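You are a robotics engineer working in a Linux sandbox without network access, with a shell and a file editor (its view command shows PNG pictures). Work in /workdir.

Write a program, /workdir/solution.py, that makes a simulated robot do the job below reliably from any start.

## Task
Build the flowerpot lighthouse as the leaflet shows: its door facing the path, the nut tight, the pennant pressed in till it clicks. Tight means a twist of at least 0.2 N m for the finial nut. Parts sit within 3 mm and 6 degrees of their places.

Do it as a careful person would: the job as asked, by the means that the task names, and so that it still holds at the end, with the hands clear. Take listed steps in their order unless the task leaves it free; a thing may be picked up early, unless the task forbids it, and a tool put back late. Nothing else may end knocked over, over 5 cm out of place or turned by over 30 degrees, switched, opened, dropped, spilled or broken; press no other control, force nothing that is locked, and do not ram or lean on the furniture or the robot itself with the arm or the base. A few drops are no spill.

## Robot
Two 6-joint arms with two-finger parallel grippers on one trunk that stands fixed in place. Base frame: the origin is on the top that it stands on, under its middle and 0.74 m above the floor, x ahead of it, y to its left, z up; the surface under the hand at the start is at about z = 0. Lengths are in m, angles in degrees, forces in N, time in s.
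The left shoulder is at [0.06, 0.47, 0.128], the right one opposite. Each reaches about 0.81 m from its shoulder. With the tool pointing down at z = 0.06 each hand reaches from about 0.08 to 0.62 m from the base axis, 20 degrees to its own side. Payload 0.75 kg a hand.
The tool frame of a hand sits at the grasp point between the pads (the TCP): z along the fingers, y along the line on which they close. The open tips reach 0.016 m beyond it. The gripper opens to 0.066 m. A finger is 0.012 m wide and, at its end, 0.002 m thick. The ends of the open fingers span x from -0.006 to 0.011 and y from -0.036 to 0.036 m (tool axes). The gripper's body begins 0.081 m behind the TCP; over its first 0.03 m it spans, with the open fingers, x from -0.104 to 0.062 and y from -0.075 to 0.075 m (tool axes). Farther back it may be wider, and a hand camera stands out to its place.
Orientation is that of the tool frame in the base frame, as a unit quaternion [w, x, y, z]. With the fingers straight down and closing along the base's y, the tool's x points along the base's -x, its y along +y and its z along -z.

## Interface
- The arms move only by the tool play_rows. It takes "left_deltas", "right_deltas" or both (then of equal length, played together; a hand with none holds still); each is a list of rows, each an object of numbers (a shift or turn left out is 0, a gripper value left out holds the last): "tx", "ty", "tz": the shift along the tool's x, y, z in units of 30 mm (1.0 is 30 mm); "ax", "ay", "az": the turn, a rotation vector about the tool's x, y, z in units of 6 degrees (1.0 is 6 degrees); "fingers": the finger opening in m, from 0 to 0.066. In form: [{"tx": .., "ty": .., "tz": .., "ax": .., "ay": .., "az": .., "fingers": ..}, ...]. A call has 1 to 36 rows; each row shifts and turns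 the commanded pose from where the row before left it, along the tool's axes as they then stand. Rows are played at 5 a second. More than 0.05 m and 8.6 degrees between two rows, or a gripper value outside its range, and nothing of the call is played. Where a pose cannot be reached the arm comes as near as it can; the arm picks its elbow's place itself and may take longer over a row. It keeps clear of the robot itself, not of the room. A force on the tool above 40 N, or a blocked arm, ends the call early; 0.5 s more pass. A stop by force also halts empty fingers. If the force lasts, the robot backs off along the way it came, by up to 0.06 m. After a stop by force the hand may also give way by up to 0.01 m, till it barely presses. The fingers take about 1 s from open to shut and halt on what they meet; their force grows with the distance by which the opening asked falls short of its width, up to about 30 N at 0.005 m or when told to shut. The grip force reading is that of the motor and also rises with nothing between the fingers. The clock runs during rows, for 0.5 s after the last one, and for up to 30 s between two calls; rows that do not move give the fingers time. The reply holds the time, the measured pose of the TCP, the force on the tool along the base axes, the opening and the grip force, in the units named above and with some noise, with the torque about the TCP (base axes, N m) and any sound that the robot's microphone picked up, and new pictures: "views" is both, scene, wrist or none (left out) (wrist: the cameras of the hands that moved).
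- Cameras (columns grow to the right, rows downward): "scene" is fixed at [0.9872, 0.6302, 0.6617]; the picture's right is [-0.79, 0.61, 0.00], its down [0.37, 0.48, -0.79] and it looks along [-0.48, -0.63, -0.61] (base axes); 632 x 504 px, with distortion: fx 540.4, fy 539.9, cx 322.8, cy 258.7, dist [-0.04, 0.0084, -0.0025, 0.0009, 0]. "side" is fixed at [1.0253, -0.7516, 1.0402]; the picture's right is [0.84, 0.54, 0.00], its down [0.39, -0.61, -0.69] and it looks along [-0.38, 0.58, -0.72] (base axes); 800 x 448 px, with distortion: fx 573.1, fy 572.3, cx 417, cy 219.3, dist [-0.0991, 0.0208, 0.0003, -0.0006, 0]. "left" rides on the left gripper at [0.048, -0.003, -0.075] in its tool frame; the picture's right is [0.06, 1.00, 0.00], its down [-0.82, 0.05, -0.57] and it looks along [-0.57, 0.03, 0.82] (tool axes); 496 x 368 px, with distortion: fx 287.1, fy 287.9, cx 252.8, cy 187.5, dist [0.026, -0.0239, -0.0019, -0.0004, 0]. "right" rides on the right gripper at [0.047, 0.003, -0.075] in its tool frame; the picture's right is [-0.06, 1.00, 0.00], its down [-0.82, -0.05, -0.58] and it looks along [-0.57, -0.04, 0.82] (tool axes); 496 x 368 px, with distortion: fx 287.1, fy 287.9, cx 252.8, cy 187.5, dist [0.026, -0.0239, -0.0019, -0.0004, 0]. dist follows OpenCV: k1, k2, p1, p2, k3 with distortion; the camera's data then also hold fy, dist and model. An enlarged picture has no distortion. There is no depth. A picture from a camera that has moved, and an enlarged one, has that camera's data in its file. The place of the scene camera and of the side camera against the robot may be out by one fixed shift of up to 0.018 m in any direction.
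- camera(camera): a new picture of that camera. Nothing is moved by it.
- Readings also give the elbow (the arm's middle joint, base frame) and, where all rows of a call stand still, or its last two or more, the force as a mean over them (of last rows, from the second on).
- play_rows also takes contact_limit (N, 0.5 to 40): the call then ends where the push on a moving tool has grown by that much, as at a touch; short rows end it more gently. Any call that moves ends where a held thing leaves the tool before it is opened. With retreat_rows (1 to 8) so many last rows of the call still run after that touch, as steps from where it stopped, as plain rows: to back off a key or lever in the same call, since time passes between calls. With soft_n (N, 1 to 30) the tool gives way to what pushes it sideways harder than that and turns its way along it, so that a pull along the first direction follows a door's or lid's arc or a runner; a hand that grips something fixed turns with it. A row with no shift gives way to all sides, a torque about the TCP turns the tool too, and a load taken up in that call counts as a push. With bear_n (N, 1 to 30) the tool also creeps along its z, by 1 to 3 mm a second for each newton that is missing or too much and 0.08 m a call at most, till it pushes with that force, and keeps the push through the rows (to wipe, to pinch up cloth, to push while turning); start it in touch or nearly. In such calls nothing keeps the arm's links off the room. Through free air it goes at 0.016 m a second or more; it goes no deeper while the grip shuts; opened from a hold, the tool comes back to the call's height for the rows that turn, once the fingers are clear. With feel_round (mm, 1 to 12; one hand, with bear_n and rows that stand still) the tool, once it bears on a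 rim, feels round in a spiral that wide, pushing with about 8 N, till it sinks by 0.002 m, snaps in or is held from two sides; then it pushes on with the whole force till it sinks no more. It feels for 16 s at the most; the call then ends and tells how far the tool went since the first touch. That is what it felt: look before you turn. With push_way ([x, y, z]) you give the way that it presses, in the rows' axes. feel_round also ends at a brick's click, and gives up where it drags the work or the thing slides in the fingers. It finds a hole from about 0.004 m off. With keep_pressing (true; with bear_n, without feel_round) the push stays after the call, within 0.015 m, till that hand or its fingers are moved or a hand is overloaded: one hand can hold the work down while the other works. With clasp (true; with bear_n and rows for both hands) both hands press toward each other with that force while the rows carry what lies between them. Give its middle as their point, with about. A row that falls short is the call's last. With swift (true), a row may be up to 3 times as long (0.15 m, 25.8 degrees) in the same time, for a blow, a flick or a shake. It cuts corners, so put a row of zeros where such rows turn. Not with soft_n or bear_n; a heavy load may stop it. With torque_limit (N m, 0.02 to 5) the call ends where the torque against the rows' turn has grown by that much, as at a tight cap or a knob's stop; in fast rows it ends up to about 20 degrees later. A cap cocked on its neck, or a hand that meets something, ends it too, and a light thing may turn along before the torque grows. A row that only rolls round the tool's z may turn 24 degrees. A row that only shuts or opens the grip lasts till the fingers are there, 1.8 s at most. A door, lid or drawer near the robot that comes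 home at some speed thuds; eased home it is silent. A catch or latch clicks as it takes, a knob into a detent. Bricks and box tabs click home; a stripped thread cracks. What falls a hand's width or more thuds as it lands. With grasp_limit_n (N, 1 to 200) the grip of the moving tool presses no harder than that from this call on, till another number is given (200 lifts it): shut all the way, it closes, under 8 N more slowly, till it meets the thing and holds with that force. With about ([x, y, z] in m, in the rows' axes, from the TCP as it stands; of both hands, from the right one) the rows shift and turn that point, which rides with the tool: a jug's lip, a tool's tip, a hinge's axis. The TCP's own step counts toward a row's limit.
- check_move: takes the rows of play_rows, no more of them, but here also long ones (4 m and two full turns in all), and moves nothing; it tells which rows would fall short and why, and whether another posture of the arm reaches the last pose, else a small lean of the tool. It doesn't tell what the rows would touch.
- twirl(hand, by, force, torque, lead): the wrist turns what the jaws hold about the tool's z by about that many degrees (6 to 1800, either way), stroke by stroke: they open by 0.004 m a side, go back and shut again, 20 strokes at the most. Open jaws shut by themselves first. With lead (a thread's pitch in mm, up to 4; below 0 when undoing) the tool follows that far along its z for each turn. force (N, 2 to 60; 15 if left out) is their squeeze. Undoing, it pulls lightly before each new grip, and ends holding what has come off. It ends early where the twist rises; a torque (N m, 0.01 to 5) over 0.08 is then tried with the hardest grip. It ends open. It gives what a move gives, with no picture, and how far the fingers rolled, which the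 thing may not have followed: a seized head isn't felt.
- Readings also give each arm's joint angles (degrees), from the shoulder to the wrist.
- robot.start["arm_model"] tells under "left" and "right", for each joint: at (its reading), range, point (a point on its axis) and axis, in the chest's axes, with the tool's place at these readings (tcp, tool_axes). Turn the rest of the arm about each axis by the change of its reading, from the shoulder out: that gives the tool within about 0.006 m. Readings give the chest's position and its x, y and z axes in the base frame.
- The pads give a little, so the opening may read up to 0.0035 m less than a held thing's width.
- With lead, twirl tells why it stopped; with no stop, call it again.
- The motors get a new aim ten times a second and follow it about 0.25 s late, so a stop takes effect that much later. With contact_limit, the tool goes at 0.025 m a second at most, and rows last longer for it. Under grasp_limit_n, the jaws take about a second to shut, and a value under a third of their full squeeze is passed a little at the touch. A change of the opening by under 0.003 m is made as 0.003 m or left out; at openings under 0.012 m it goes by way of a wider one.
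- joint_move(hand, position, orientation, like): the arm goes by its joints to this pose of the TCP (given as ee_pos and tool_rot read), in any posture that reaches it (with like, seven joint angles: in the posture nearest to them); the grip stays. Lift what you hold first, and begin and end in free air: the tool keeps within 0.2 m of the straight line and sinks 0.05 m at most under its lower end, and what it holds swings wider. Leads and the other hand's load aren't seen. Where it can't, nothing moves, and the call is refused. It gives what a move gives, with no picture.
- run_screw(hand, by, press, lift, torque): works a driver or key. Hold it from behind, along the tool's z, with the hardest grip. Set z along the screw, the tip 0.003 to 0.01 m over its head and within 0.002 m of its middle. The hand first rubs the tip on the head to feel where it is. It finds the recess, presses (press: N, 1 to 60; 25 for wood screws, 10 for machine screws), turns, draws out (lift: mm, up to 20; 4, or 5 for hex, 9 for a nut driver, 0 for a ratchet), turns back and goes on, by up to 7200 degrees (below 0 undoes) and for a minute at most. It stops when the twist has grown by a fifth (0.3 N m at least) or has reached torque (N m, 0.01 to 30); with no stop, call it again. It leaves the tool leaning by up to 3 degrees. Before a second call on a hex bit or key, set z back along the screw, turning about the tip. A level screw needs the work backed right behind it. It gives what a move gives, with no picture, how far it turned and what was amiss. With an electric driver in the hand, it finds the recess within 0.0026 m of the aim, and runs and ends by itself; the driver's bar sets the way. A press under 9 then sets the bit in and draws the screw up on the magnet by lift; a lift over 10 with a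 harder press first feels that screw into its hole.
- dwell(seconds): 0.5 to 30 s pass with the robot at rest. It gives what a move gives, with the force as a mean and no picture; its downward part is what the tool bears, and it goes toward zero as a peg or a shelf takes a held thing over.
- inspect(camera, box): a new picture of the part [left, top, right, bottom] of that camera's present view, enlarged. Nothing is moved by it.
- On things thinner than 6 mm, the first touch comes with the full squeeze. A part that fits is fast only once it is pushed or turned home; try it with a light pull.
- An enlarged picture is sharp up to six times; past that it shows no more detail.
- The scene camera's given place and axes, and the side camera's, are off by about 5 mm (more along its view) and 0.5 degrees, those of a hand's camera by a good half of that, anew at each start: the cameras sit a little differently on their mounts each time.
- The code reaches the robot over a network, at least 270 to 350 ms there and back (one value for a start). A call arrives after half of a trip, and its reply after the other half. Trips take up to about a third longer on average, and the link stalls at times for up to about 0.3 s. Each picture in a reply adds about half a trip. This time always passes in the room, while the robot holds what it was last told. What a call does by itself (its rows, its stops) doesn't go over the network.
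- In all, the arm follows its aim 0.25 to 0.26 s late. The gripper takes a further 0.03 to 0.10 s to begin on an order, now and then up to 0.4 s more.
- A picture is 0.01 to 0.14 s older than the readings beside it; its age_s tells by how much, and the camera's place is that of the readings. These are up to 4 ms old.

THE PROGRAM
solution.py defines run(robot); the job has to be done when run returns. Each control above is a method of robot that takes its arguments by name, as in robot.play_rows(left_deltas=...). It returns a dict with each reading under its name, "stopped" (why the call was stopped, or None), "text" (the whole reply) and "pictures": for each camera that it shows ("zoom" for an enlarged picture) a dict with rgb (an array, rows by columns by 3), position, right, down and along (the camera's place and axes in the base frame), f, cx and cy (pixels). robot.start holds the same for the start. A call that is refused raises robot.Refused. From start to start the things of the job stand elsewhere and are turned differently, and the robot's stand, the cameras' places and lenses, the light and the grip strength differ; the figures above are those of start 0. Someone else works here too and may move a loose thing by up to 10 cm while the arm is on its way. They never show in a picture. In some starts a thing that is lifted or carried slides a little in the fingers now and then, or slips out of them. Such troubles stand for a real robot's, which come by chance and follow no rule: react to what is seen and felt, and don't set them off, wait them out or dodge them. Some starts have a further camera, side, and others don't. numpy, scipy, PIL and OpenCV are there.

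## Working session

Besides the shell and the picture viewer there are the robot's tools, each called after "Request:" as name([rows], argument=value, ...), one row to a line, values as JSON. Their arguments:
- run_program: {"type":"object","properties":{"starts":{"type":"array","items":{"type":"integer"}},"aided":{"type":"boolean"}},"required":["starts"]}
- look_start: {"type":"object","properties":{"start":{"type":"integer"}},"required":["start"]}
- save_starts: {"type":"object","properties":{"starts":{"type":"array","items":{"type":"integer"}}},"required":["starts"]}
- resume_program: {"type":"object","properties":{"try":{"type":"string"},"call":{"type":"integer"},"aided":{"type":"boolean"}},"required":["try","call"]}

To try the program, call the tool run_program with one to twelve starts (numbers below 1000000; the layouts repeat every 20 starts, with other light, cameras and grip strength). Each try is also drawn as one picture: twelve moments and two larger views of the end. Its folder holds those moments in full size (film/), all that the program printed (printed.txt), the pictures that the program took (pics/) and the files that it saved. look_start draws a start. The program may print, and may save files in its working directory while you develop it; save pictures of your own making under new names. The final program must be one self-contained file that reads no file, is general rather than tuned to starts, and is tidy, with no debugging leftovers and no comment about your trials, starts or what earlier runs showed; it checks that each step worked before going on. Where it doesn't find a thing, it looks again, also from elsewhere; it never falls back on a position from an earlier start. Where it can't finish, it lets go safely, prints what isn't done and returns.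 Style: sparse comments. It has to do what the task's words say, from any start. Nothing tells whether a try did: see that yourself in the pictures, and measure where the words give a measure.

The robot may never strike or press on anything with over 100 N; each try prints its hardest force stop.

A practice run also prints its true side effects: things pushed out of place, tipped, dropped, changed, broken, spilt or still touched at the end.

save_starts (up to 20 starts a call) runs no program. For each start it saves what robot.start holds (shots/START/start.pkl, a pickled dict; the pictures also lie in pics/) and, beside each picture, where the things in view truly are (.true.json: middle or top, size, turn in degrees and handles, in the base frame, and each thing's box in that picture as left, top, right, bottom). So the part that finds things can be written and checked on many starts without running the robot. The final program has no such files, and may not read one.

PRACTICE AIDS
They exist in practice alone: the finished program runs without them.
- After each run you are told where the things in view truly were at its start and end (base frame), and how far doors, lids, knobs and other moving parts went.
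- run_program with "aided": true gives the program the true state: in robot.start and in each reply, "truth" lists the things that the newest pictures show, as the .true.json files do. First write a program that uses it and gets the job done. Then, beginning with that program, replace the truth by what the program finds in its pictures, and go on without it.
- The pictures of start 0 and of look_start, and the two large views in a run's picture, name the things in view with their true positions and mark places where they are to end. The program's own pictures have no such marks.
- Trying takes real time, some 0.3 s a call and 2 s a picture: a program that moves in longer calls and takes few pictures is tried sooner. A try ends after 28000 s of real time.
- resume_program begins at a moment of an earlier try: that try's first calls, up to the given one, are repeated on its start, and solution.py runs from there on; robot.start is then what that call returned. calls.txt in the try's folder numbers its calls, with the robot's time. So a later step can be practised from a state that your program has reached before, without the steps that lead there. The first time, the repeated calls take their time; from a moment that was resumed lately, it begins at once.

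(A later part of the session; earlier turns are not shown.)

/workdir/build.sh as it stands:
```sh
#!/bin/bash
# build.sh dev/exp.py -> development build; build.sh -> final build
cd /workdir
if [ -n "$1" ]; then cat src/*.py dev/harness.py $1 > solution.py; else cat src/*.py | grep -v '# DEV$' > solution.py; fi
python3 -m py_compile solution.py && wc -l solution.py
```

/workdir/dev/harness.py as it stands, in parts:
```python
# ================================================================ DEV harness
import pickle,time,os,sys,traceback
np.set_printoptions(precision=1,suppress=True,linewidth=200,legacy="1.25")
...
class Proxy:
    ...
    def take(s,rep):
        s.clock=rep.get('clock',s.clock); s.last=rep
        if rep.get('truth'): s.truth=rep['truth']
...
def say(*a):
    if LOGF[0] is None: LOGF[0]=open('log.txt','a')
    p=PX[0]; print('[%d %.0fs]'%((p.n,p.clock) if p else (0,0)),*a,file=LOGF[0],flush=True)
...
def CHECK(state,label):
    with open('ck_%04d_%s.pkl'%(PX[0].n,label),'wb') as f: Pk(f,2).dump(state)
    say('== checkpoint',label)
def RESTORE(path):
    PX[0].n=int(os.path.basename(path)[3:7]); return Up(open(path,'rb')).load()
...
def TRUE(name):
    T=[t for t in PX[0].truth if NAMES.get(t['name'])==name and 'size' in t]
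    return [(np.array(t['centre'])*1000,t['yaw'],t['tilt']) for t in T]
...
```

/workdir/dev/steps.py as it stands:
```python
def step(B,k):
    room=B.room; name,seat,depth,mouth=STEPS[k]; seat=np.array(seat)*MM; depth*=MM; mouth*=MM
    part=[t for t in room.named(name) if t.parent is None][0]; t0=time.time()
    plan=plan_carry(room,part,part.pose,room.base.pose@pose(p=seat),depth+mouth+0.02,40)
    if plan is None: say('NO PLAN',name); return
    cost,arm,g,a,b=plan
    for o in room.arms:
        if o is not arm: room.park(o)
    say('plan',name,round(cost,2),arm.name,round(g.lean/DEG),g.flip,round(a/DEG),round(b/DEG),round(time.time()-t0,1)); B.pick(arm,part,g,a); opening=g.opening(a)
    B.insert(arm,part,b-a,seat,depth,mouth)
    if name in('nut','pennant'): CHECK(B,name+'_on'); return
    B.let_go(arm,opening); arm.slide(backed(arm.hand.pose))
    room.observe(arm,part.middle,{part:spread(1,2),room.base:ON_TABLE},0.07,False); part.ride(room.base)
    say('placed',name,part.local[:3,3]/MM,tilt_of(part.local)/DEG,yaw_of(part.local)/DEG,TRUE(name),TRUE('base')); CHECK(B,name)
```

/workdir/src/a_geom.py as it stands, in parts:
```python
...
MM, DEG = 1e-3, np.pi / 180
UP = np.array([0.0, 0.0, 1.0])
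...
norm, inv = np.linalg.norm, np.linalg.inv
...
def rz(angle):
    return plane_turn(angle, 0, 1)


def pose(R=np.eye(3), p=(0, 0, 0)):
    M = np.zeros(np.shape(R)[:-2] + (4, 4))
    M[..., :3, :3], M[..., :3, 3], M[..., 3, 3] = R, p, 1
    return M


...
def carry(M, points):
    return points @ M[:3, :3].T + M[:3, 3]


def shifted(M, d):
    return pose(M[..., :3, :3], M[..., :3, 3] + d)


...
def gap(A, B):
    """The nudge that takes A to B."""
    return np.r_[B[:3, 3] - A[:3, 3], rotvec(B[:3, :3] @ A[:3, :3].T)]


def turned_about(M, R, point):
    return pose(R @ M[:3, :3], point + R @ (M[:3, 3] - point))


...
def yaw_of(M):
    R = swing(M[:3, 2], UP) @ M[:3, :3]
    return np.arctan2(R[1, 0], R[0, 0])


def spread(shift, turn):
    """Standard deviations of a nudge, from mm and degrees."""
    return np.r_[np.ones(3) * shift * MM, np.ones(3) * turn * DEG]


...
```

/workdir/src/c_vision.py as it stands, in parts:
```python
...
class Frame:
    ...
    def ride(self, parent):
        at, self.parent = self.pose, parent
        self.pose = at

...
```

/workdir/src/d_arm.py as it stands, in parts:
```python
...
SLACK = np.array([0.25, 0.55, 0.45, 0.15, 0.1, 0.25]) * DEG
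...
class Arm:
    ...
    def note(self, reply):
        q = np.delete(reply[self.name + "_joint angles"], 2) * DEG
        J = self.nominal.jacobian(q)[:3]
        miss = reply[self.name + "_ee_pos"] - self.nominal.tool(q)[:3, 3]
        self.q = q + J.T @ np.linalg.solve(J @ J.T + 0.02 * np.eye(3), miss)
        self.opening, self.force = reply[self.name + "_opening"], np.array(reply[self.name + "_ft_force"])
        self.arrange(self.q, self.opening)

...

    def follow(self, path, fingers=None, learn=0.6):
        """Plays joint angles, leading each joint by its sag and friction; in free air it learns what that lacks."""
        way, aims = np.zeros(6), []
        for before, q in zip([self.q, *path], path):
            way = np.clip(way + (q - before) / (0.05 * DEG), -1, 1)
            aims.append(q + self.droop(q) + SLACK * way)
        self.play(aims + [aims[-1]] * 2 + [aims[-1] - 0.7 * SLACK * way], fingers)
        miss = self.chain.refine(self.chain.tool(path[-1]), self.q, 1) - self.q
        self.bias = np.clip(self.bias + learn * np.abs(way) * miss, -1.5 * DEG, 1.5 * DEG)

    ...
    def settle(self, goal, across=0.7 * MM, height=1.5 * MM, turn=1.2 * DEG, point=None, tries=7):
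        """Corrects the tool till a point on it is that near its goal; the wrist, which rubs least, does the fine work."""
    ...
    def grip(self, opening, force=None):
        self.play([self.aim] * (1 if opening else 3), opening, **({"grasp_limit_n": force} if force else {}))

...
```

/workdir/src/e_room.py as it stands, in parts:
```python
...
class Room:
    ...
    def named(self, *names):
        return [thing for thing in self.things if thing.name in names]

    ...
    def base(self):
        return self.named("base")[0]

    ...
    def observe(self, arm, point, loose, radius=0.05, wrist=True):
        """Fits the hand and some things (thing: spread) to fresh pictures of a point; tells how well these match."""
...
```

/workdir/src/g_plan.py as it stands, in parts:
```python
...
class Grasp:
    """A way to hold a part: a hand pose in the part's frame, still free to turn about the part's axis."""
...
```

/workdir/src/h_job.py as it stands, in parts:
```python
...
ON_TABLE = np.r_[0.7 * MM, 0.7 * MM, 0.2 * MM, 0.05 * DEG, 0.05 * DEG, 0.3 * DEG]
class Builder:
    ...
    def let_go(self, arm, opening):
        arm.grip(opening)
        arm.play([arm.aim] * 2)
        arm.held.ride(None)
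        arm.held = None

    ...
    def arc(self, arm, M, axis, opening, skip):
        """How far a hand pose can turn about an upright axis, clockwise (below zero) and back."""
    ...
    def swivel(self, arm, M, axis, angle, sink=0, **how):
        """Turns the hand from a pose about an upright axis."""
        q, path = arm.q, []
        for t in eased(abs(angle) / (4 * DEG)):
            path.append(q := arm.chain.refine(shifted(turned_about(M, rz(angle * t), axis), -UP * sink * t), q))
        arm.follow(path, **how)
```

```bash
cd /workdir; grep -v "checkp" runs/018_start0/log.txt | grep -v "observe.*base" | cut -c1-150 | sed 's/array//g' | head -70; ls runs/018_start0/*.pkl
```

```text
[261 528s] plan saucer 0.73 left 56 0 320 340 3.7
[265 534s]    observe left {'saucer': 0.75} moved [ 0.5  2.3  0.4 -0.3 -0.1  0.3]
[267 541s]    at grasp [-1.2  0.2 -0.3  0.2  0.1 -0.1]
[268 543s]    shut 0.0571 0.058 [-0.9  0.7  0.6] 13.3
[273 552s]    seen [ 4.5 -1.7 22.4] 1.0289057732746878 [(([485., -42., 260.]), -12.0, 1)]
[280 563s]    seen [ 0.  -0.   4.7] 0.7271437255449965 [(([482., -38., 242.]), -12.0, 0)]
[281 568s]    lowered [-0.9  0.5 -5. ] [ 0.5 -0.4  0. ]
[283 568s]    seen [-0.7  0.4 -5. ] 0.7092075316481973 [(([481., -37., 232.]), -12.0, 0)]
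[285 576s]    seat [-0.5  0.4  1.8] [ 0.9 -0.9  0.4]
[290 581s] placed saucer [ -0.5   0.5 171. ] 0.45037332832045623 20.10377924739109 [(([481., -38., 179.]), -12.0, 0)] [(([482., -38., 116.])
[290 581s] plan bead 1.22 left 52 0 290 350 0.2
[294 590s]    observe left {'bead': 0.76} moved [-0.9  0.4 -2.6  0.7 -0.6  0.2]
[296 598s]    at grasp [-0.2  0.   0.7 -0.1 -0.   0.2]
[297 600s]    shut 0.0209 0.023 [-0.7 -0.6  1. ] 13.7
[302 610s]    seen [ 0.7 -0.7 22.4] 0.6065515900856957 [(([482., -39., 265.]), 27.0, 1)]
[310 624s]    seen [-0.1 -0.1  3.8] 0.9071651807657473 [(([482., -38., 246.]), 27.0, 1)]
[311 628s]    lowered [  0.4   1.  -11.1] [ 2.1 -3.5  1.2]
[313 628s]    seen [  0.2   1.  -11.1] 0.1890835857888931 [(([482., -38., 232.]), 27.0, 0)]
[315 635s]    seat [-1.1  0.4  0.4] [0.4 0.3 0.6]
[320 641s] placed bead [ -0.5   0.2 175.5] 0.4873417725198108 58.589717649075816 [(([481., -38., 188.]), 25.0, 0)] [(([482., -38., 116.]), -
[320 641s] plan tube 0.4 left 52 0 240 340 0.1
[324 647s]    observe left {'tube': 0.73} moved [ 0.3  0.2 -0.4  0.1 -0.2 -0. ]
[326 654s]    at grasp [ 0.3 -0.   0.5 -0.   0.  -0. ]
[327 657s]    shut 0.0371 0.0384 [-1.2  1.2  0. ] 13.6
[332 665s]    seen [ 1.  -0.3 24.3] 0.6993908974386833 [(([482., -39., 272.]), 72.0, 1)]
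[342 682s]    seen [-0.9  0.3  1.7] 0.6930371945494687 [(([481., -38., 250.]), 72.0, 1)]
[343 686s]    lowered [ 0.1 -0.5 -9.3] [ 1.3 -2.4 -0.3]
[345 686s]    seen [ 0.4 -0.7 -9.1] 0.3289239037073063 [(([482., -39., 239.]), 72.0, 0)]
[347 693s]    seat [-1.4 -1.7  2.4] [-1.3 -0.5 -0.2]
[352 698s] placed tube [ -0.4  -1.5 175.5] 0.7795806609868909 99.15059072408616 [(([480., -40., 193.]), 71.0, 0)] [(([482., -38., 116.]), -3
[352 698s] plan roof 0.26 left 52 0 350 340 0.1
[357 710s]    observe left {'roof': 0.8} moved [-0.   1.1 -1.2 -0.  -0.5 -0.2]
[359 716s]    at grasp [ 0.8 -0.4  0.7  0.1 -0.3  0. ]
[360 719s]    shut 0.0481 0.05 [ 1.1 -1.5  1.1] 14.4
[365 730s]    seen [ 2.2 -1.3 23.7] 1.1672430130182874 [(([483., -40., 263.]), -40.0, 2)]
[375 747s]    seen [-0.9  0.2  3. ] 1.0407719009590175 [(([481., -38., 242.]), -40.0, 1)]
[376 751s]    lowered [  0.5   0.2 -12. ] [ 2.6 -3.6 -0.2]
[378 751s]    seen [  0.6  -0.  -12. ] 0.17123658027707583 [(([482., -38., 227.]), -40.0, 1)]
[380 757s]    seat [ 0.7 -0.2  0.4] [ 2.2 -1.5  2.8]
[385 763s] placed roof [ -0.    0.6 204.3] 0.3438014893764158 -10.67875615542084 [(([482., -38., 213.]), -40.0, 0)] [(([482., -38., 116.]), 
[385 763s] plan nut 0.41 left 56 0 50 340 0.1
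[389 770s]    observe left {'nut': 0.76} moved [ 1.  -1.  -0.1 -0.   0.  -0.2]
[391 777s]    at grasp [ 0.3 -0.4  0.9 -0.2 -0.   0.1]
[392 779s]    shut 0.0249 0.026000000000000002 [ 0.9 -1.4  1. ] 14.0
[397 788s]    seen [ 1.1 -0.6 17.4] 0.32598687308701846 [(([483., -40., 262.]), -107.0, 0)]
[405 801s]    seen [-0.1  0.4  5.6] 0.1884019515226149 [(([482., -38., 250.]), -107.0, 0)]
[406 806s]    lowered [ 1.3  0.5 -0.5] [-1.6  1.7  4.7]
[408 806s]    seen [-0.3  0.4 -1.8] 0.2678387677785599 [(([483., -38., 243.]), -120.0, 0)]
runs/018_start0/ck_0290_saucer.pkl
runs/018_start0/ck_0320_bead.pkl
runs/018_start0/ck_0352_tube.pkl
runs/018_start0/ck_0385_roof.pkl
runs/018_start0/ck_0408_nut_on.pkl
```

```bash
cd /workdir; cp dev/steps.py dev/e6.py; cat >> dev/e6.py <<'E'
def dev_main(robot):
    B=RESTORE('/workdir/runs/018_start0/ck_0408_nut_on.pkl'); room=B.room; arm=room.arms[0]; nut=arm.held; base=room.base
    G=inv(nut.local); mom=lambda: np.array(robot.last['left_moment'])*100
    def look():
        room.observe(arm,nut.middle,{nut:np.r_[spread(1,1)[:2],2*MM,.01,.01,.01],base:ON_TABLE*[1,1,1,1,1,5]},0.05,False)
        say('  nut',carry(inv(base.pose),nut.pose[:3,3])/MM,TRUE('nut'),TRUE('base'),TRUE('roof'))
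    def centred():
        at=inv(base.pose)@nut.pose; return base.pose@pose(rz(yaw_of(at)),UP*at[2,3])@G
    for k in range(14):
        M=centred(); axis=base.pose[:3,3]; lo,hi=B.arc(arm,M,axis,0.04,[nut]); say('stroke',k,lo/DEG,hi/DEG,arm.force,mom())
        n=2
        for i in range(n):
            B.swivel(arm,shifted(turned_about(M,rz(lo*i/n),axis),-UP*1*MM),axis,lo/n,learn=0); say('   turned',gap(turned_about(M,rz(lo*(i+1)/n),axis),arm.hand.pose)/spread(1,1),arm.force,mom(),arm.opening)
            if mom()[2]>30: break
        look(); tight=mom()[2]>30
        B.let_go(arm,0.04); CHECK(B,'s%d'%k)
        if tight: break
        M=centred(); lo,hi=B.arc(arm,M,axis,0.04,[nut]); B.swivel(arm,M,axis,hi); nut.pose=turned_about(nut.pose,rz(hi),axis); look(); M=centred()
        arm.settle(M,0.8*MM,1.5*MM,1.5*DEG); arm.grip(0,20); nut.ride(arm.hand); arm.held=nut
E
./build.sh dev/e6.py
```

```text
1393 solution.py
```

Request:
resume_program(try="018_start0", call=408, aided=true)

```text
start 0: the program ran to its end; ended at 814 s after 4 calls; force stops 0; side effects: light nut is still touched; picture: runs/019_start0/film.png
truly, at the start (base frame, m): lighthouse base middle [0.569, -0.017, 0.116], turned -70.0 degrees; large tower pot middle [0.428, -0.25, 0.04], turned 90.0 degrees; medium tower pot middle [0.531, -0.262, 0.036], turned 8.0 degrees; small tower pot middle [0.548, -0.362, 0.032], turned -71.0 degrees; wooden spacer middle [0.616, -0.378, 0.028], turned 159.0 degrees; wooden spacer middle [0.632, -0.295, 0.028], turned 141.0 degrees; gallery saucer middle [0.371, 0.213, 0.016], turned 2.0 degrees; lamp bead middle [0.32, 0.311, 0.011], turned -57.0 degrees; lantern tube middle [0.51, 0.137, 0.021], turned 67.0 degrees; lantern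 roof middle [0.441, 0.399, 0.015], turned 105.0 degrees; toy hut middle [0.624, 0.353, 0.029], turned 61.0 degrees; toy tree middle [0.559, 0.32, 0.04], turned 108.0 degrees; finial nut middle [0.655, 0.174, 0.017], turned -60.0 degrees; blue pennant middle [0.529, 0.393, 0.013], turned 47.0 degrees; leaflet middle [0.2, -0.083, 0.133], turned 98.0 degrees; ware board middle [0.503, -0.305, 0.005], turned 90.0 degrees
truly, at the end (base frame, m): lighthouse base middle [0.482, -0.038, 0.116], turned -32.0 degrees; large tower pot middle [0.483, -0.038, 0.055], turned 16.0 degrees; medium tower pot middle [0.483, -0.038, 0.102], turned -73.0 degrees; small tower pot middle [0.483, -0.038, 0.149], turned 68.0 degrees; gallery saucer middle [0.483, -0.038, 0.179], turned -13.0 degrees; lamp bead middle [0.482, -0.038, 0.188], turned 26.0 degrees; lantern tube middle [0.484, -0.039, 0.193], turned 71.0 degrees; lantern roof middle [0.483, -0.038, 0.214], turned -41.0 degrees; toy hut middle [0.624, 0.353, 0.029], turned 61.0 degrees; toy tree middle [0.414, -0.016, 0.043], turned 69.0 degrees; finial nut middle [0.482, -0.038, 0.243], turned -156.0 degrees; blue pennant middle [0.529, 0.393, 0.013], turned 47.0 degrees; leaflet middle [0.2, -0.083, 0.133], turned 98.0 degrees; ware board middle [0.503, -0.305, 0.005], turned 90.0 degrees; ware board middle [0.5, 0.27, 0.012], turned 90.0 degrees
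Traceback (most recent call last):
  File "solution.py", line 1358, in run
    try: dev_main(PX[0])
         ~~~~~~~~^^^^^^^
  File "solution.py", line 1389, in dev_main
    look(); tight=mom()[2]>30
                  ~~~^^
  File "solution.py", line 1377, in <lambda>
    G=inv(nut.local); mom=lambda: np.array(robot.last['left_moment'])*100
                                           ~~~~~~~~~~^^^^^^^^^^^^^^^
KeyError: 'left_moment'

cpu 1.019908804
```

```bash
cd /workdir; grep -v "checkp" runs/019_start0/log.txt | grep -v "observe.*base" | sed 's/array//g; s/[()]//g; s/  */ /g' | cut -c1-170 | head -75
```

```text
[408 807s] stroke 0 -36.0 44.0 [-1.6 1.7 4.7] [12. 1. 1.]
[409 810s] turned [-0.4 0.6 -0.3 0.3 -0.4 0.1] [-2.7 2.9 -3.2] [ 1. 4. -1.] 0.0235
[410 813s] turned [-0.5 0.7 -0.1 0.6 -0.3 0.1] [-4.4 4.4 -5.5] [-11. -3. 5.] 0.0235
[412 813s] nut [ -0.3 0.3 228.2] [[482., -38., 243.], -156.0, 0] [[482., -38., 116.], -32.0, 0] [[483., -38., 214.], -41.0, 1]
[412 813s] Traceback most recent call last:
 File "solution.py", line 1358, in run
 try: dev_mainPX[0]
 ~~~~~~~~^^^^^^^
 File "solution.py", line 1389, in dev_main
 look; tight=mom[2]>30
 ~~~^^
 File "solution.py", line 1377, in <lambda>
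 G=invnut.local; mom=lambda: np.robot.last['left_moment']*100
 ~~~~~~~~~~^^^^^^^^^^^^^^^
KeyError: 'left_moment'
```

```bash
cd /workdir; sed -i "s/s.clock=rep.get('clock',s.clock); s.last=rep/s.clock=rep.get('clock',s.clock); s.last=rep if 'left_moment' in rep else s.last/" dev/harness.py; ./build.sh dev/e6.py; cat > l.sh <<'E'
#!/bin/bash
# l.sh run [grep -v pattern] : compact log
grep -v "checkp" /workdir/runs/$1*/log.txt | grep -v "${2:-observe}" | sed 's/array//g; s/[()]//g; s/  */ /g; s/\[ /[/g; s/ \]/]/g; s/\(\.[0-9][0-9]\)[0-9]\{4,\}/\1/g; s/\.,/,/g; s/\.0,/,/g' | cut -c1-${3:-170}
E
chmod +x l.sh
```

```text
1393 solution.py
```

Request:
resume_program(try="018_start0", call=408, aided=true)

```text
start 0: the program ran to its end; ended at 1184 s after 169 calls; force stops 0; side effects: light nut is still touched; picture: runs/020_start0/film.png
truly, at the start (base frame, m): lighthouse base middle [0.569, -0.017, 0.116], turned -70.0 degrees; large tower pot middle [0.428, -0.25, 0.04], turned 90.0 degrees; medium tower pot middle [0.531, -0.262, 0.036], turned 8.0 degrees; small tower pot middle [0.548, -0.362, 0.032], turned -71.0 degrees; wooden spacer middle [0.616, -0.378, 0.028], turned 159.0 degrees; wooden spacer middle [0.632, -0.295, 0.028], turned 141.0 degrees; gallery saucer middle [0.371, 0.213, 0.016], turned 2.0 degrees; lamp bead middle [0.32, 0.311, 0.011], turned -57.0 degrees; lantern tube middle [0.51, 0.137, 0.021], turned 67.0 degrees; lantern roof middle [0.441, 0.399, 0.015], turned 105.0 degrees; toy hut middle [0.624, 0.353, 0.029], turned 61.0 degrees; toy tree middle [0.559, 0.32, 0.04], turned 108.0 degrees; finial nut middle [0.655, 0.174, 0.017], turned -60.0 degrees; blue pennant middle [0.529, 0.393, 0.013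], turned 47.0 degrees; leaflet middle [0.2, -0.083, 0.133], turned 98.0 degrees; ware board middle [0.503, -0.305, 0.005], turned 90.0 degrees
truly, at the end (base frame, m): lighthouse base middle [0.483, -0.037, 0.116], turned -33.0 degrees; large tower pot middle [0.484, -0.038, 0.055], turned 15.0 degrees; medium tower pot middle [0.484, -0.038, 0.102], turned -74.0 degrees; small tower pot middle [0.484, -0.038, 0.149], turned 67.0 degrees; gallery saucer middle [0.484, -0.038, 0.179], turned -14.0 degrees; lamp bead middle [0.484, -0.037, 0.188], turned 25.0 degrees; lantern tube middle [0.485, -0.038, 0.193], turned 70.0 degrees; lantern roof middle [0.484, -0.038, 0.213], turned -42.0 degrees; toy hut middle [0.624, 0.353, 0.029], turned 61.0 degrees; toy tree middle [0.415, -0.014, 0.043], turned 68.0 degrees; finial nut middle [0.483, -0.037, 0.239], turned -160.0 degrees; blue pennant middle [0.529, 0.393, 0.013], turned 47.0 degrees; leaflet middle [0.2, -0.083, 0.133], turned 98.0 degrees; ware board middle [0.503, -0.305, 0.005], turned 90.0 degrees; ware board middle [0.5, 0.27, 0.012], turned 90.0 degrees
cpu 30.480236621
```

```bash
cd /workdir; ./l.sh 020 | head -75
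```

```text
[408 807s] stroke 0 -36.0 44.0 [-1.6 1.7 4.7] [12. 1. 1.]
[409 810s] turned [-0.4 0.6 -0.3 0.3 -0.4 0.1] [-2.7 2.8 -3.2] [1. 4. 1.] 0.0235
[410 813s] turned [-0.4 0.7 -0.1 0.5 -0.2 0.1] [-4.4 4.4 -5.4] [-11. -5. 6.] 0.0235
[412 813s] nut [-0.3 0.3 228.2] [[482, -38, 243.], -156, 0] [[482, -38, 116.], -32, 0] [[483, -38, 214.], -41, 1]
[417 824s] nut [-1. 0.3 228.2] [[482, -38, 243.], -156, 0] [[482, -38, 116.], -32, 0] [[483, -38, 214.], -41, 1]
[425 842s] stroke 1 -80.00 0.0 [-0.8 2.5 -0.2] [0. -10. -1.]
[426 846s] turned [1.4 -0.8 -2.7 0.2 0.1 -0.1] [0.4 -0.8 1.5] [0. -15. 2.] 0.0235
[427 850s] turned [0.1 -1. -2.6 0.1 0.1 -0.4] [-1.8 1. -1.] [-3. -11. 6.] 0.0235
[429 850s] nut [-0.8 0.1 227.7] [[482, -38, 242.], 116, 0] [[482, -38, 116.], -32, 0] [[483, -38, 213.], -41, 0]
[434 860s] nut [-1. 0.2 228.1] [[482, -38, 242.], 116, 0] [[482, -38, 116.], -32, 0] [[483, -38, 213.], -41, 0]
[437 868s] stroke 2 -80.00 0.0 [-0.2 1.1 1.5] [-3. 1. 7.]
[438 872s] turned [0.8 0.1 -1.5 -0.1 0.2 -0.] [0.7 0.5 0.3] [0. -12. 5.] 0.0244
[439 876s] turned [0.3 0.2 -1.4 0. 0.5 -0.] [-3.3 3.3 0.1] [-6. -9. 7.] 0.0241
[441 876s] nut [-0.7 0. 227.6] [[482, -38, 242.], 31, 0] [[482, -38, 116.], -32, 0] [[483, -38, 213.], -41, 0]
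[446 887s] nut [-1. 0.1 227.7] [[482, -38, 242.], 31, 0] [[482, -38, 116.], -32, 0] [[483, -38, 213.], -41, 0]
[448 893s] stroke 3 -76.00 0.0 [-1. 1.6 0.4] [6. -4. -10.]
[449 897s] turned [0.8 -0.1 -0.2 0. 0.2 0.1] [-1. 0.6 2.4] [12. 5. -1.] 0.0252
[450 901s] turned [0.3 -0.1 -0.3 0. 0.4 0.1] [-2.2 2. 0.2] [1. -9. 6.] 0.0252
[452 901s] nut [-0.9 0.1 227.2] [[482, -38, 242.], -45, 0] [[482, -38, 116.], -32, 0] [[483, -38, 213.], -41, 0]
[457 912s] nut [-1. 0.2 227.4] [[482, -38, 242.], -45, 0] [[482, -38, 116.], -32, 0] [[483, -38, 213.], -41, 0]
[460 920s] stroke 4 -80.00 0.0 [1.8 -3.9 0.8] [8. 6. -2.]
[461 924s] turned [0.8 -0.3 -1.5 0.2 -0.1 -0.1] [2.5 -4.3 1.] [10. -7. -3.] 0.0235
[462 928s] turned [-0. -0.3 -1.3 0.3 0.3 0.3] [-2.7 0.2 -0.8] [-4. -12. 9.] 0.0235
[464 928s] nut [-0.1 -0.1 227.7] [[482, -38, 242.], -115, 0] [[482, -38, 116.], -32, 0] [[483, -38, 214.], -41, 0]
[469 938s] nut [-1. 0. 227.2] [[482, -38, 242.], -115, 0] [[482, -38, 116.], -32, 0] [[483, -38, 213.], -41, 0]
[471 944s] stroke 5 -80.00 0.0 [1.6 -2.8 0.] [5. 5. 4.]
[472 949s] turned [0.8 -0.2 -1. 0.2 0.1 0.1] [-0.2 0.7 3.] [2. -5. 3.] 0.0235
[473 953s] turned [0.4 -0.6 -0.8 0.4 0.2 0.] [-0.8 0.7 0.] [-10. -20. 8.] 0.0235
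[475 953s] nut [-0.2 0.1 227.2] [[482, -38, 241.], 158, 0] [[482, -38, 116.], -32, 0] [[483, -38, 213.], -41, 0]
[480 963s] nut [-1.1 0.2 227.] [[482, -38, 241.], 158, 0] [[482, -38, 116.], -32, 0] [[483, -38, 213.], -41, 0]
[483 971s] stroke 6 -80.00 0.0 [-1.4 6.2 -0.3] [-3. -5. 4.]
[484 975s] turned [1.5 -0.7 2.4 -0.3 0. 0.2] [0.6 -2.1 2.4] [7. -1. 1.] 0.0235
[485 980s] turned [0.2 -1.2 2.3 -0.4 -0.1 0.5] [0.7 -1.4 0.6] [-9. 3. 8.] 0.0235
[487 980s] nut [-0.2 0.1 226.8] [[482, -38, 241.], 71, 0] [[482, -38, 116.], -32, 0] [[483, -38, 214.], -41, 0]
[492 990s] nut [-1.1 0.2 226.7] [[482, -38, 241.], 71, 0] [[482, -38, 116.], -32, 0] [[483, -38, 213.], -41, 0]
[494 997s] stroke 7 -80.00 0.0 [1.6 -1.7 -0.5] [-2. 1. 2.]
[495 1001s] turned [2. -1.6 1.9 -0.3 -0.4 0.2] [1.6 -2.3 2.6] [10. -3. 6.] 0.0238
[496 1005s] turned [0.5 -2.2 1.8 -0.3 -0.3 0.] [-0.1 -1.6 -0.1] [-15. -9. 6.] 0.0235
[498 1005s] nut [-0.4 0.2 226.4] [[482, -38, 241.], -18, 0] [[482, -38, 116.], -32, 0] [[483, -38, 214.], -41, 0]
[503 1016s] nut [-1.1 0.2 226.4] [[482, -38, 241.], -19, 0] [[482, -38, 116.], -32, 0] [[483, -38, 213.], -41, 0]
[505 1022s] stroke 8 -80.00 0.0 [-1.2 3.4 -0.6] [-5. 0. -6.]
[506 1026s] turned [1. -0.6 -0.3 0.2 -0.1 0.] [0.9 0.6 1.2] [11. 0. -1.] 0.0246
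[507 1030s] turned [0.6 -1. -0.5 0.1 0.1 0.2] [-0.1 0.2 -0.3] [-6. -12. 2.] 0.0246
[509 1030s] nut [-1.1 0.3 225.6] [[482, -38, 240.], -101, 0] [[482, -38, 116.], -32, 0] [[483, -38, 213.], -41, 0]
[514 1041s] nut [-1.2 0.1 226.] [[482, -38, 240.], -101, 0] [[482, -38, 116.], -32, 0] [[483, -38, 213.], -41, 0]
[516 1047s] stroke 9 -80.00 0.0 [-1.8 2.2 -0.2] [-6. -5. 1.]
[517 1052s] turned [1.3 -1. 2.5 -0.1 -0.3 0.1] [-1.3 1.6 3.] [11. 12. 2.] 0.0252
[518 1056s] turned [1.5 -0.5 1.9 -0.3 -0.4 0.6] [0. -0.7 1.] [0. -2. 7.] 0.0252
[520 1056s] nut [-0.6 0.2 225.7] [[484, -37, 240.], 178, 0] [[484, -37, 116.], -33, 0] [[485, -38, 213.], -42, 0]
[525 1066s] nut [-1.1 0.1 225.8] [[484, -37, 240.], 178, 0] [[484, -37, 116.], -33, 0] [[485, -38, 213.], -42, 0]
[527 1072s] stroke 10 -80.00 0.0 [-3.6 7.1 -0.1] [3. -2. -6.]
[528 1077s] turned [2. -1.3 2.7 -0.5 -0.1 0.] [1.9 -2.8 1.9] [3. 5. 1.] 0.0235
[529 1081s] turned [0.3 -1.4 2.7 -0.5 -0.2 -0.1] [0.1 -0.7 0.3] [-9. -1. 3.] 0.0235
[531 1081s] nut [-0.6 0.1 225.5] [[483, -37, 240.], 111, 0] [[483, -37, 116.], -33, 0] [[484, -37, 214.], -42, 0]
[536 1092s] nut [-1.2 0.3 225.5] [[484, -37, 240.], 111, 0] [[484, -37, 116.], -33, 0] [[485, -38, 213.], -42, 0]
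[544 1108s] stroke 11 -80.00 0.0 [-3.3 5.3 -0.1] [-9. -2. 2.]
[545 1112s] turned [1.4 -1.2 0.3 -0.3 -0.3 0.3] [2. -1.5 1.1] [3. -3. 6.] 0.0235
[546 1116s] turned [0.6 -1.9 0.3 -0.2 -0. 0.2] [-1.4 -1.1 1.2] [-10. -7. -5.] 0.0235
[548 1116s] nut [-0.3 -0. 225.2] [[484, -37, 240.], 25, 0] [[484, -37, 116.], -33, 0] [[485, -38, 213.], -42, 0]
[553 1127s] nut [-1. 0.4 225.2] [[484, -37, 240.], 25, 0] [[484, -37, 116.], -33, 0] [[485, -38, 213.], -42, 0]
[555 1133s] stroke 12 -84.00 0.0 [0. -0.7 4.2] [7. 7. 10.]
[556 1138s] turned [1.2 -0.7 -0.4 -0.2 -0.3 0.1] [2.1 -3.3 2.5] [-1. 8. 0.] 0.0235
[557 1142s] turned [0.3 -1.3 -0.4 -0.1 -0. 0.5] [2.1 -2.3 3.1] [-2. 6. 4.] 0.0235
[559 1142s] nut [-0.2 -0. 225.2] [[484, -37, 239.], -66, 0] [[484, -37, 116.], -33, 0] [[485, -37, 213.], -42, 0]
[564 1152s] nut [-1. 0.2 224.9] [[484, -37, 239.], -66, 0] [[484, -37, 116.], -33, 0] [[485, -38, 213.], -42, 0]
[566 1158s] stroke 13 -84.00 0.0 [-3.4 6.3 -0.3] [-2. -2. 3.]
[567 1162s] turned [1.6 -1. 0.3 0. -0.4 0.1] [2.3 -2.7 1.7] [3. -2. 6.] 0.0235
[568 1166s] turned [0.1 -1.2 0.5 -0.2 -0.3 -0.1] [-2.2 -0.1 -1.9] [-15. -19. 9.] 0.0235
[570 1166s] nut [-0.6 0.3 224.6] [[483, -37, 239.], -158, 0] [[483, -37, 116.], -33, 0] [[484, -37, 214.], -42, 0]
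[575 1177s] nut [-1.1 0.2 224.6] [[483, -37, 239.], -158, 0] [[483, -37, 116.], -33, 0] [[484, -38, 213.], -42, 0]
```

```bash
cd /workdir
ls runs/020_start0/*s13*; python3 - <<'E'
s=open('/workdir/src/d_arm.py').read()
s=s.replace("def follow(self, path, fingers=None, learn=0.6):","def follow(self, path, fingers=None, learn=0.6, **limits):").replace("[aims[-1] - 0.7 * SLACK * way], fingers)","[aims[-1] - 0.7 * SLACK * way], fingers, **limits)")
s=s.replace('''self.opening, self.force = reply[self.name + "_opening"], np.array(reply[self.name + "_ft_force"])''','''self.opening, self.force, self.moment = (np.array(reply[f"{self.name}_{reading}"])[()]
                                                 for reading in ("opening", "ft_force", "moment"))''')
open('/workdir/src/d_arm.py','w').write(s)
E
cp dev/steps.py dev/e7.py; cat >> dev/e7.py <<'E'
def dev_main(robot):
    B=RESTORE(glob.glob('/workdir/runs/020_start0/ck*s13.pkl')[0]); room=B.room; arm=room.arms[0]; nut=room.named('nut')[0]; base=room.base
    g=Grasp('nut',10,26,56,0,10)
    def look():
        room.observe(arm,nut.middle,{nut:np.r_[spread(1,1)[:2],2*MM,.001,.001,.01],base:ON_TABLE*[1,1,1,1,1,5]},0.05,False)
        say('  nut',carry(inv(base.pose),nut.pose[:3,3])/MM,TRUE('nut'),TRUE('base'),TRUE('roof'))
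    def centred(): return g.at(pose(p=nut.pose[:3,3]),yaw_of(arm.hand.pose@inv(g.hand)))
    for k in range(18):
        M=centred(); axis=nut.pose[:3,3].copy(); lo,hi=B.arc(arm,M,axis,0.04,[nut]); B.swivel(arm,M,axis,hi)
        near=nut.pose[2,3]<0.2232
        if k%3==0 or near: look()
        M=centred(); arm.settle(M,1.2*MM,2*MM,2*DEG,tries=2); arm.grip(0,20); axis=nut.pose[:3,3].copy(); lo,hi=B.arc(arm,M,axis,0.04,[nut]); say('stroke',k,lo/DEG,arm.force,arm.moment*100,arm.opening)
        if near: CHECK(B,'n%d'%k)
        n=6 if near else 1
        for i in range(n):
            B.swivel(arm,turned_about(M,rz(lo*i/n),axis),axis,lo/n,learn=0); say('   turned',gap(turned_about(M,rz(lo*(i+1)/n),axis),arm.hand.pose)/spread(1,1),arm.force,arm.moment*100,arm.opening)
            if arm.moment[2]>0.3: break
        tight=arm.moment[2]>0.3
        if tight: look()
        arm.grip(0.038); nut.local=shifted(nut.local,UP*lo/(2*np.pi)*1.25*MM)
        if tight: look(); CHECK(B,'tight'); break
E
sed -i 's/^import pickle,time,os,sys,traceback/import pickle,time,os,sys,traceback,glob/' dev/harness.py; ./build.sh dev/e7.py
```

```text
runs/020_start0/ck_0572_s13.pkl
1396 solution.py
```

Request:
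resume_program(try="020_start0", call=572, aided=true)

```text
start 0: the program ran to its end; ended at 1253 s after 25 calls; force stops 0; side effects: none; picture: runs/021_start0/film.png
truly, at the start (base frame, m): lighthouse base middle [0.569, -0.017, 0.116], turned -70.0 degrees; large tower pot middle [0.428, -0.25, 0.04], turned 90.0 degrees; medium tower pot middle [0.531, -0.262, 0.036], turned 8.0 degrees; small tower pot middle [0.548, -0.362, 0.032], turned -71.0 degrees; wooden spacer middle [0.616, -0.378, 0.028], turned 159.0 degrees; wooden spacer middle [0.632, -0.295, 0.028], turned 141.0 degrees; gallery saucer middle [0.371, 0.213, 0.016], turned 2.0 degrees; lamp bead middle [0.32, 0.311, 0.011], turned -57.0 degrees; lantern tube middle [0.51, 0.137, 0.021], turned 67.0 degrees; lantern roof middle [0.441, 0.399, 0.015], turned 105.0 degrees; toy hut middle [0.624, 0.353, 0.029], turned 61.0 degrees; toy tree middle [0.559, 0.32, 0.04], turned 108.0 degrees; finial nut middle [0.655, 0.174, 0.017], turned -60.0 degrees; blue pennant middle [0.529, 0.393, 0.013], turned 47.0 degrees; leaflet middle [0.2, -0.083, 0.133], turned 98.0 degrees; ware board middle [0.503, -0.305, 0.005], turned 90.0 degrees
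truly, at the end (base frame, m): lighthouse base middle [0.499, -0.034, 0.116], turned -42.0 degrees; large tower pot middle [0.499, -0.034, 0.055], turned 7.0 degrees; medium tower pot middle [0.499, -0.034, 0.102], turned -82.0 degrees; small tower pot middle [0.499, -0.034, 0.149], turned 58.0 degrees; gallery saucer middle [0.499, -0.034, 0.179], turned -23.0 degrees; lamp bead middle [0.498, -0.034, 0.188], turned 15.0 degrees; lantern tube middle [0.499, -0.034, 0.193], turned 62.0 degrees; lantern roof middle [0.498, -0.034, 0.213], turned -50.0 degrees; toy hut middle [0.624, 0.353, 0.029], turned 61.0 degrees; toy tree middle [0.435, -0.001, 0.043], turned 59.0 degrees; finial nut middle [0.499, -0.034, 0.239], turned 70.0 degrees; blue pennant middle [0.529, 0.393, 0.013], turned 47.0 degrees; leaflet middle [0.2, -0.083, 0.133], turned 98.0 degrees; ware board middle [0.503, -0.305, 0.005], turned 90.0 degrees; ware board middle [0.5, 0.27, 0.012], turned 90.0 degrees
nt*100,arm.opening)
                                                          ~~~~~~~~^^^^^^
  File "solution.py", line 814, in grip
    self.play([self.aim] * (1 if opening else 3), opening, **({"grasp_limit_n": force} if force else {}))
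    ~~~~~~~~~^^^^^^^^^^^^^^^^^^^^^^^^^^^^^^^^^^^^^^^^^^^^^^^^^^^^^^^^^^^^^^^^^^^^^^^^^^^^^^^^^^^^^^^^^^^^
  File "solution.py", line 756, in play
    raise Trouble(f"the {self.name} arm stopped: {reply['stopped']}")
<run_path>.Trouble: the left arm stopped: stopped in row 1 (left hand): the held thing left the tool; the commanded pose is now the measured one

cpu 2.630808704
```

```bash
cd /workdir; ./l.sh 021 | tail -52; ls runs/021*/*.pkl
```

```text
[575 1178s] nut [-0.9 0.4 224.5] [[483, -37, 239.], -158, 0] [[483, -37, 116.], -33, 0] [[484, -38, 213.], -42, 0]
[577 1184s] stroke 0 -84.00 [0. 0. 0.] [-1. 9. 3.] 0.0244
[578 1190s] turned [0.7 -0.9 -1.3 0.3 -0.2 0.2] [-1.7 0.5 -0.4] [-9. -14. 7.] 0.0235
[581 1200s] stroke 1 -84.00 [-5.1 7.9 0.5] [-13. 10. -5.] 0.0235
[582 1206s] turned [6.1 3.5 0.5 0.1 -0.5 0.5] [2.6 -0.8 0.2] [0. -8. 0.] 0.0235
[585 1216s] stroke 2 -84.00 [-2.4 3.5 0.8] [14. 7. 9.] 0.0235
[586 1222s] turned [14. 10.1 2.2 -0.2 -0.8 1.8] [4.5 -0.2 0.] [-5. -6. 7.] 0.0235
[590 1229s] nut [-1.4 1.7 222.5] [[499, -33, 238.], -40, 0] [[499, -33, 116.], -42, 0] [[498, -34, 213.], -51, 0]
[592 1236s] stroke 3 -84.00 [-1.8 2.4 0.] [3. 3. 2.] 0.0
[593 1242s] turned [-2.8 -1.9 0.8 0. -0.1 -0.4] [-2.2 1. 0.1] [4. 0. 2.] 0.0
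[596 1252s] !! [] stopped in row 1 left hand: the held thing left the tool; the commanded pose is now the measured one
[597 1253s] Traceback most recent call last:
 File "solution.py", line 1359, in run
 try: dev_mainPX[0]
 ~~~~~~~~^^^^^^^
 File "solution.py", line 1387, in dev_main
 M=centred; arm.settleM,1.2*MM,2*MM,2*DEG,tries=2; arm.grip0,20; axis=nut.pose[:3,3].copy; lo,hi=B.arcarm,M,axis,0.04,[nut]; say'stroke',k,lo/DEG,arm.force,arm.moment*100
 ~~~~~~~~^^^^^^
 File "solution.py", line 814, in grip
 self.play[self.aim] * 1 if opening else 3, opening, **{"grasp_limit_n": force} if force else {}
 ~~~~~~~~~^^^^^^^^^^^^^^^^^^^^^^^^^^^^^^^^^^^^^^^^^^^^^^^^^^^^^^^^^^^^^^^^^^^^^^^^^^^^^^^^^^^^^^^^^^^^
 File "solution.py", line 756, in play
 raise Troublef"the {self.name} arm stopped: {reply['stopped']}"
<run_path>.Trouble: the left arm stopped: stopped in row 1 left hand: the held thing left the tool; the commanded pose is now the measured one
ls: cannot access 'runs/021*/*.pkl': No such file or directory
```

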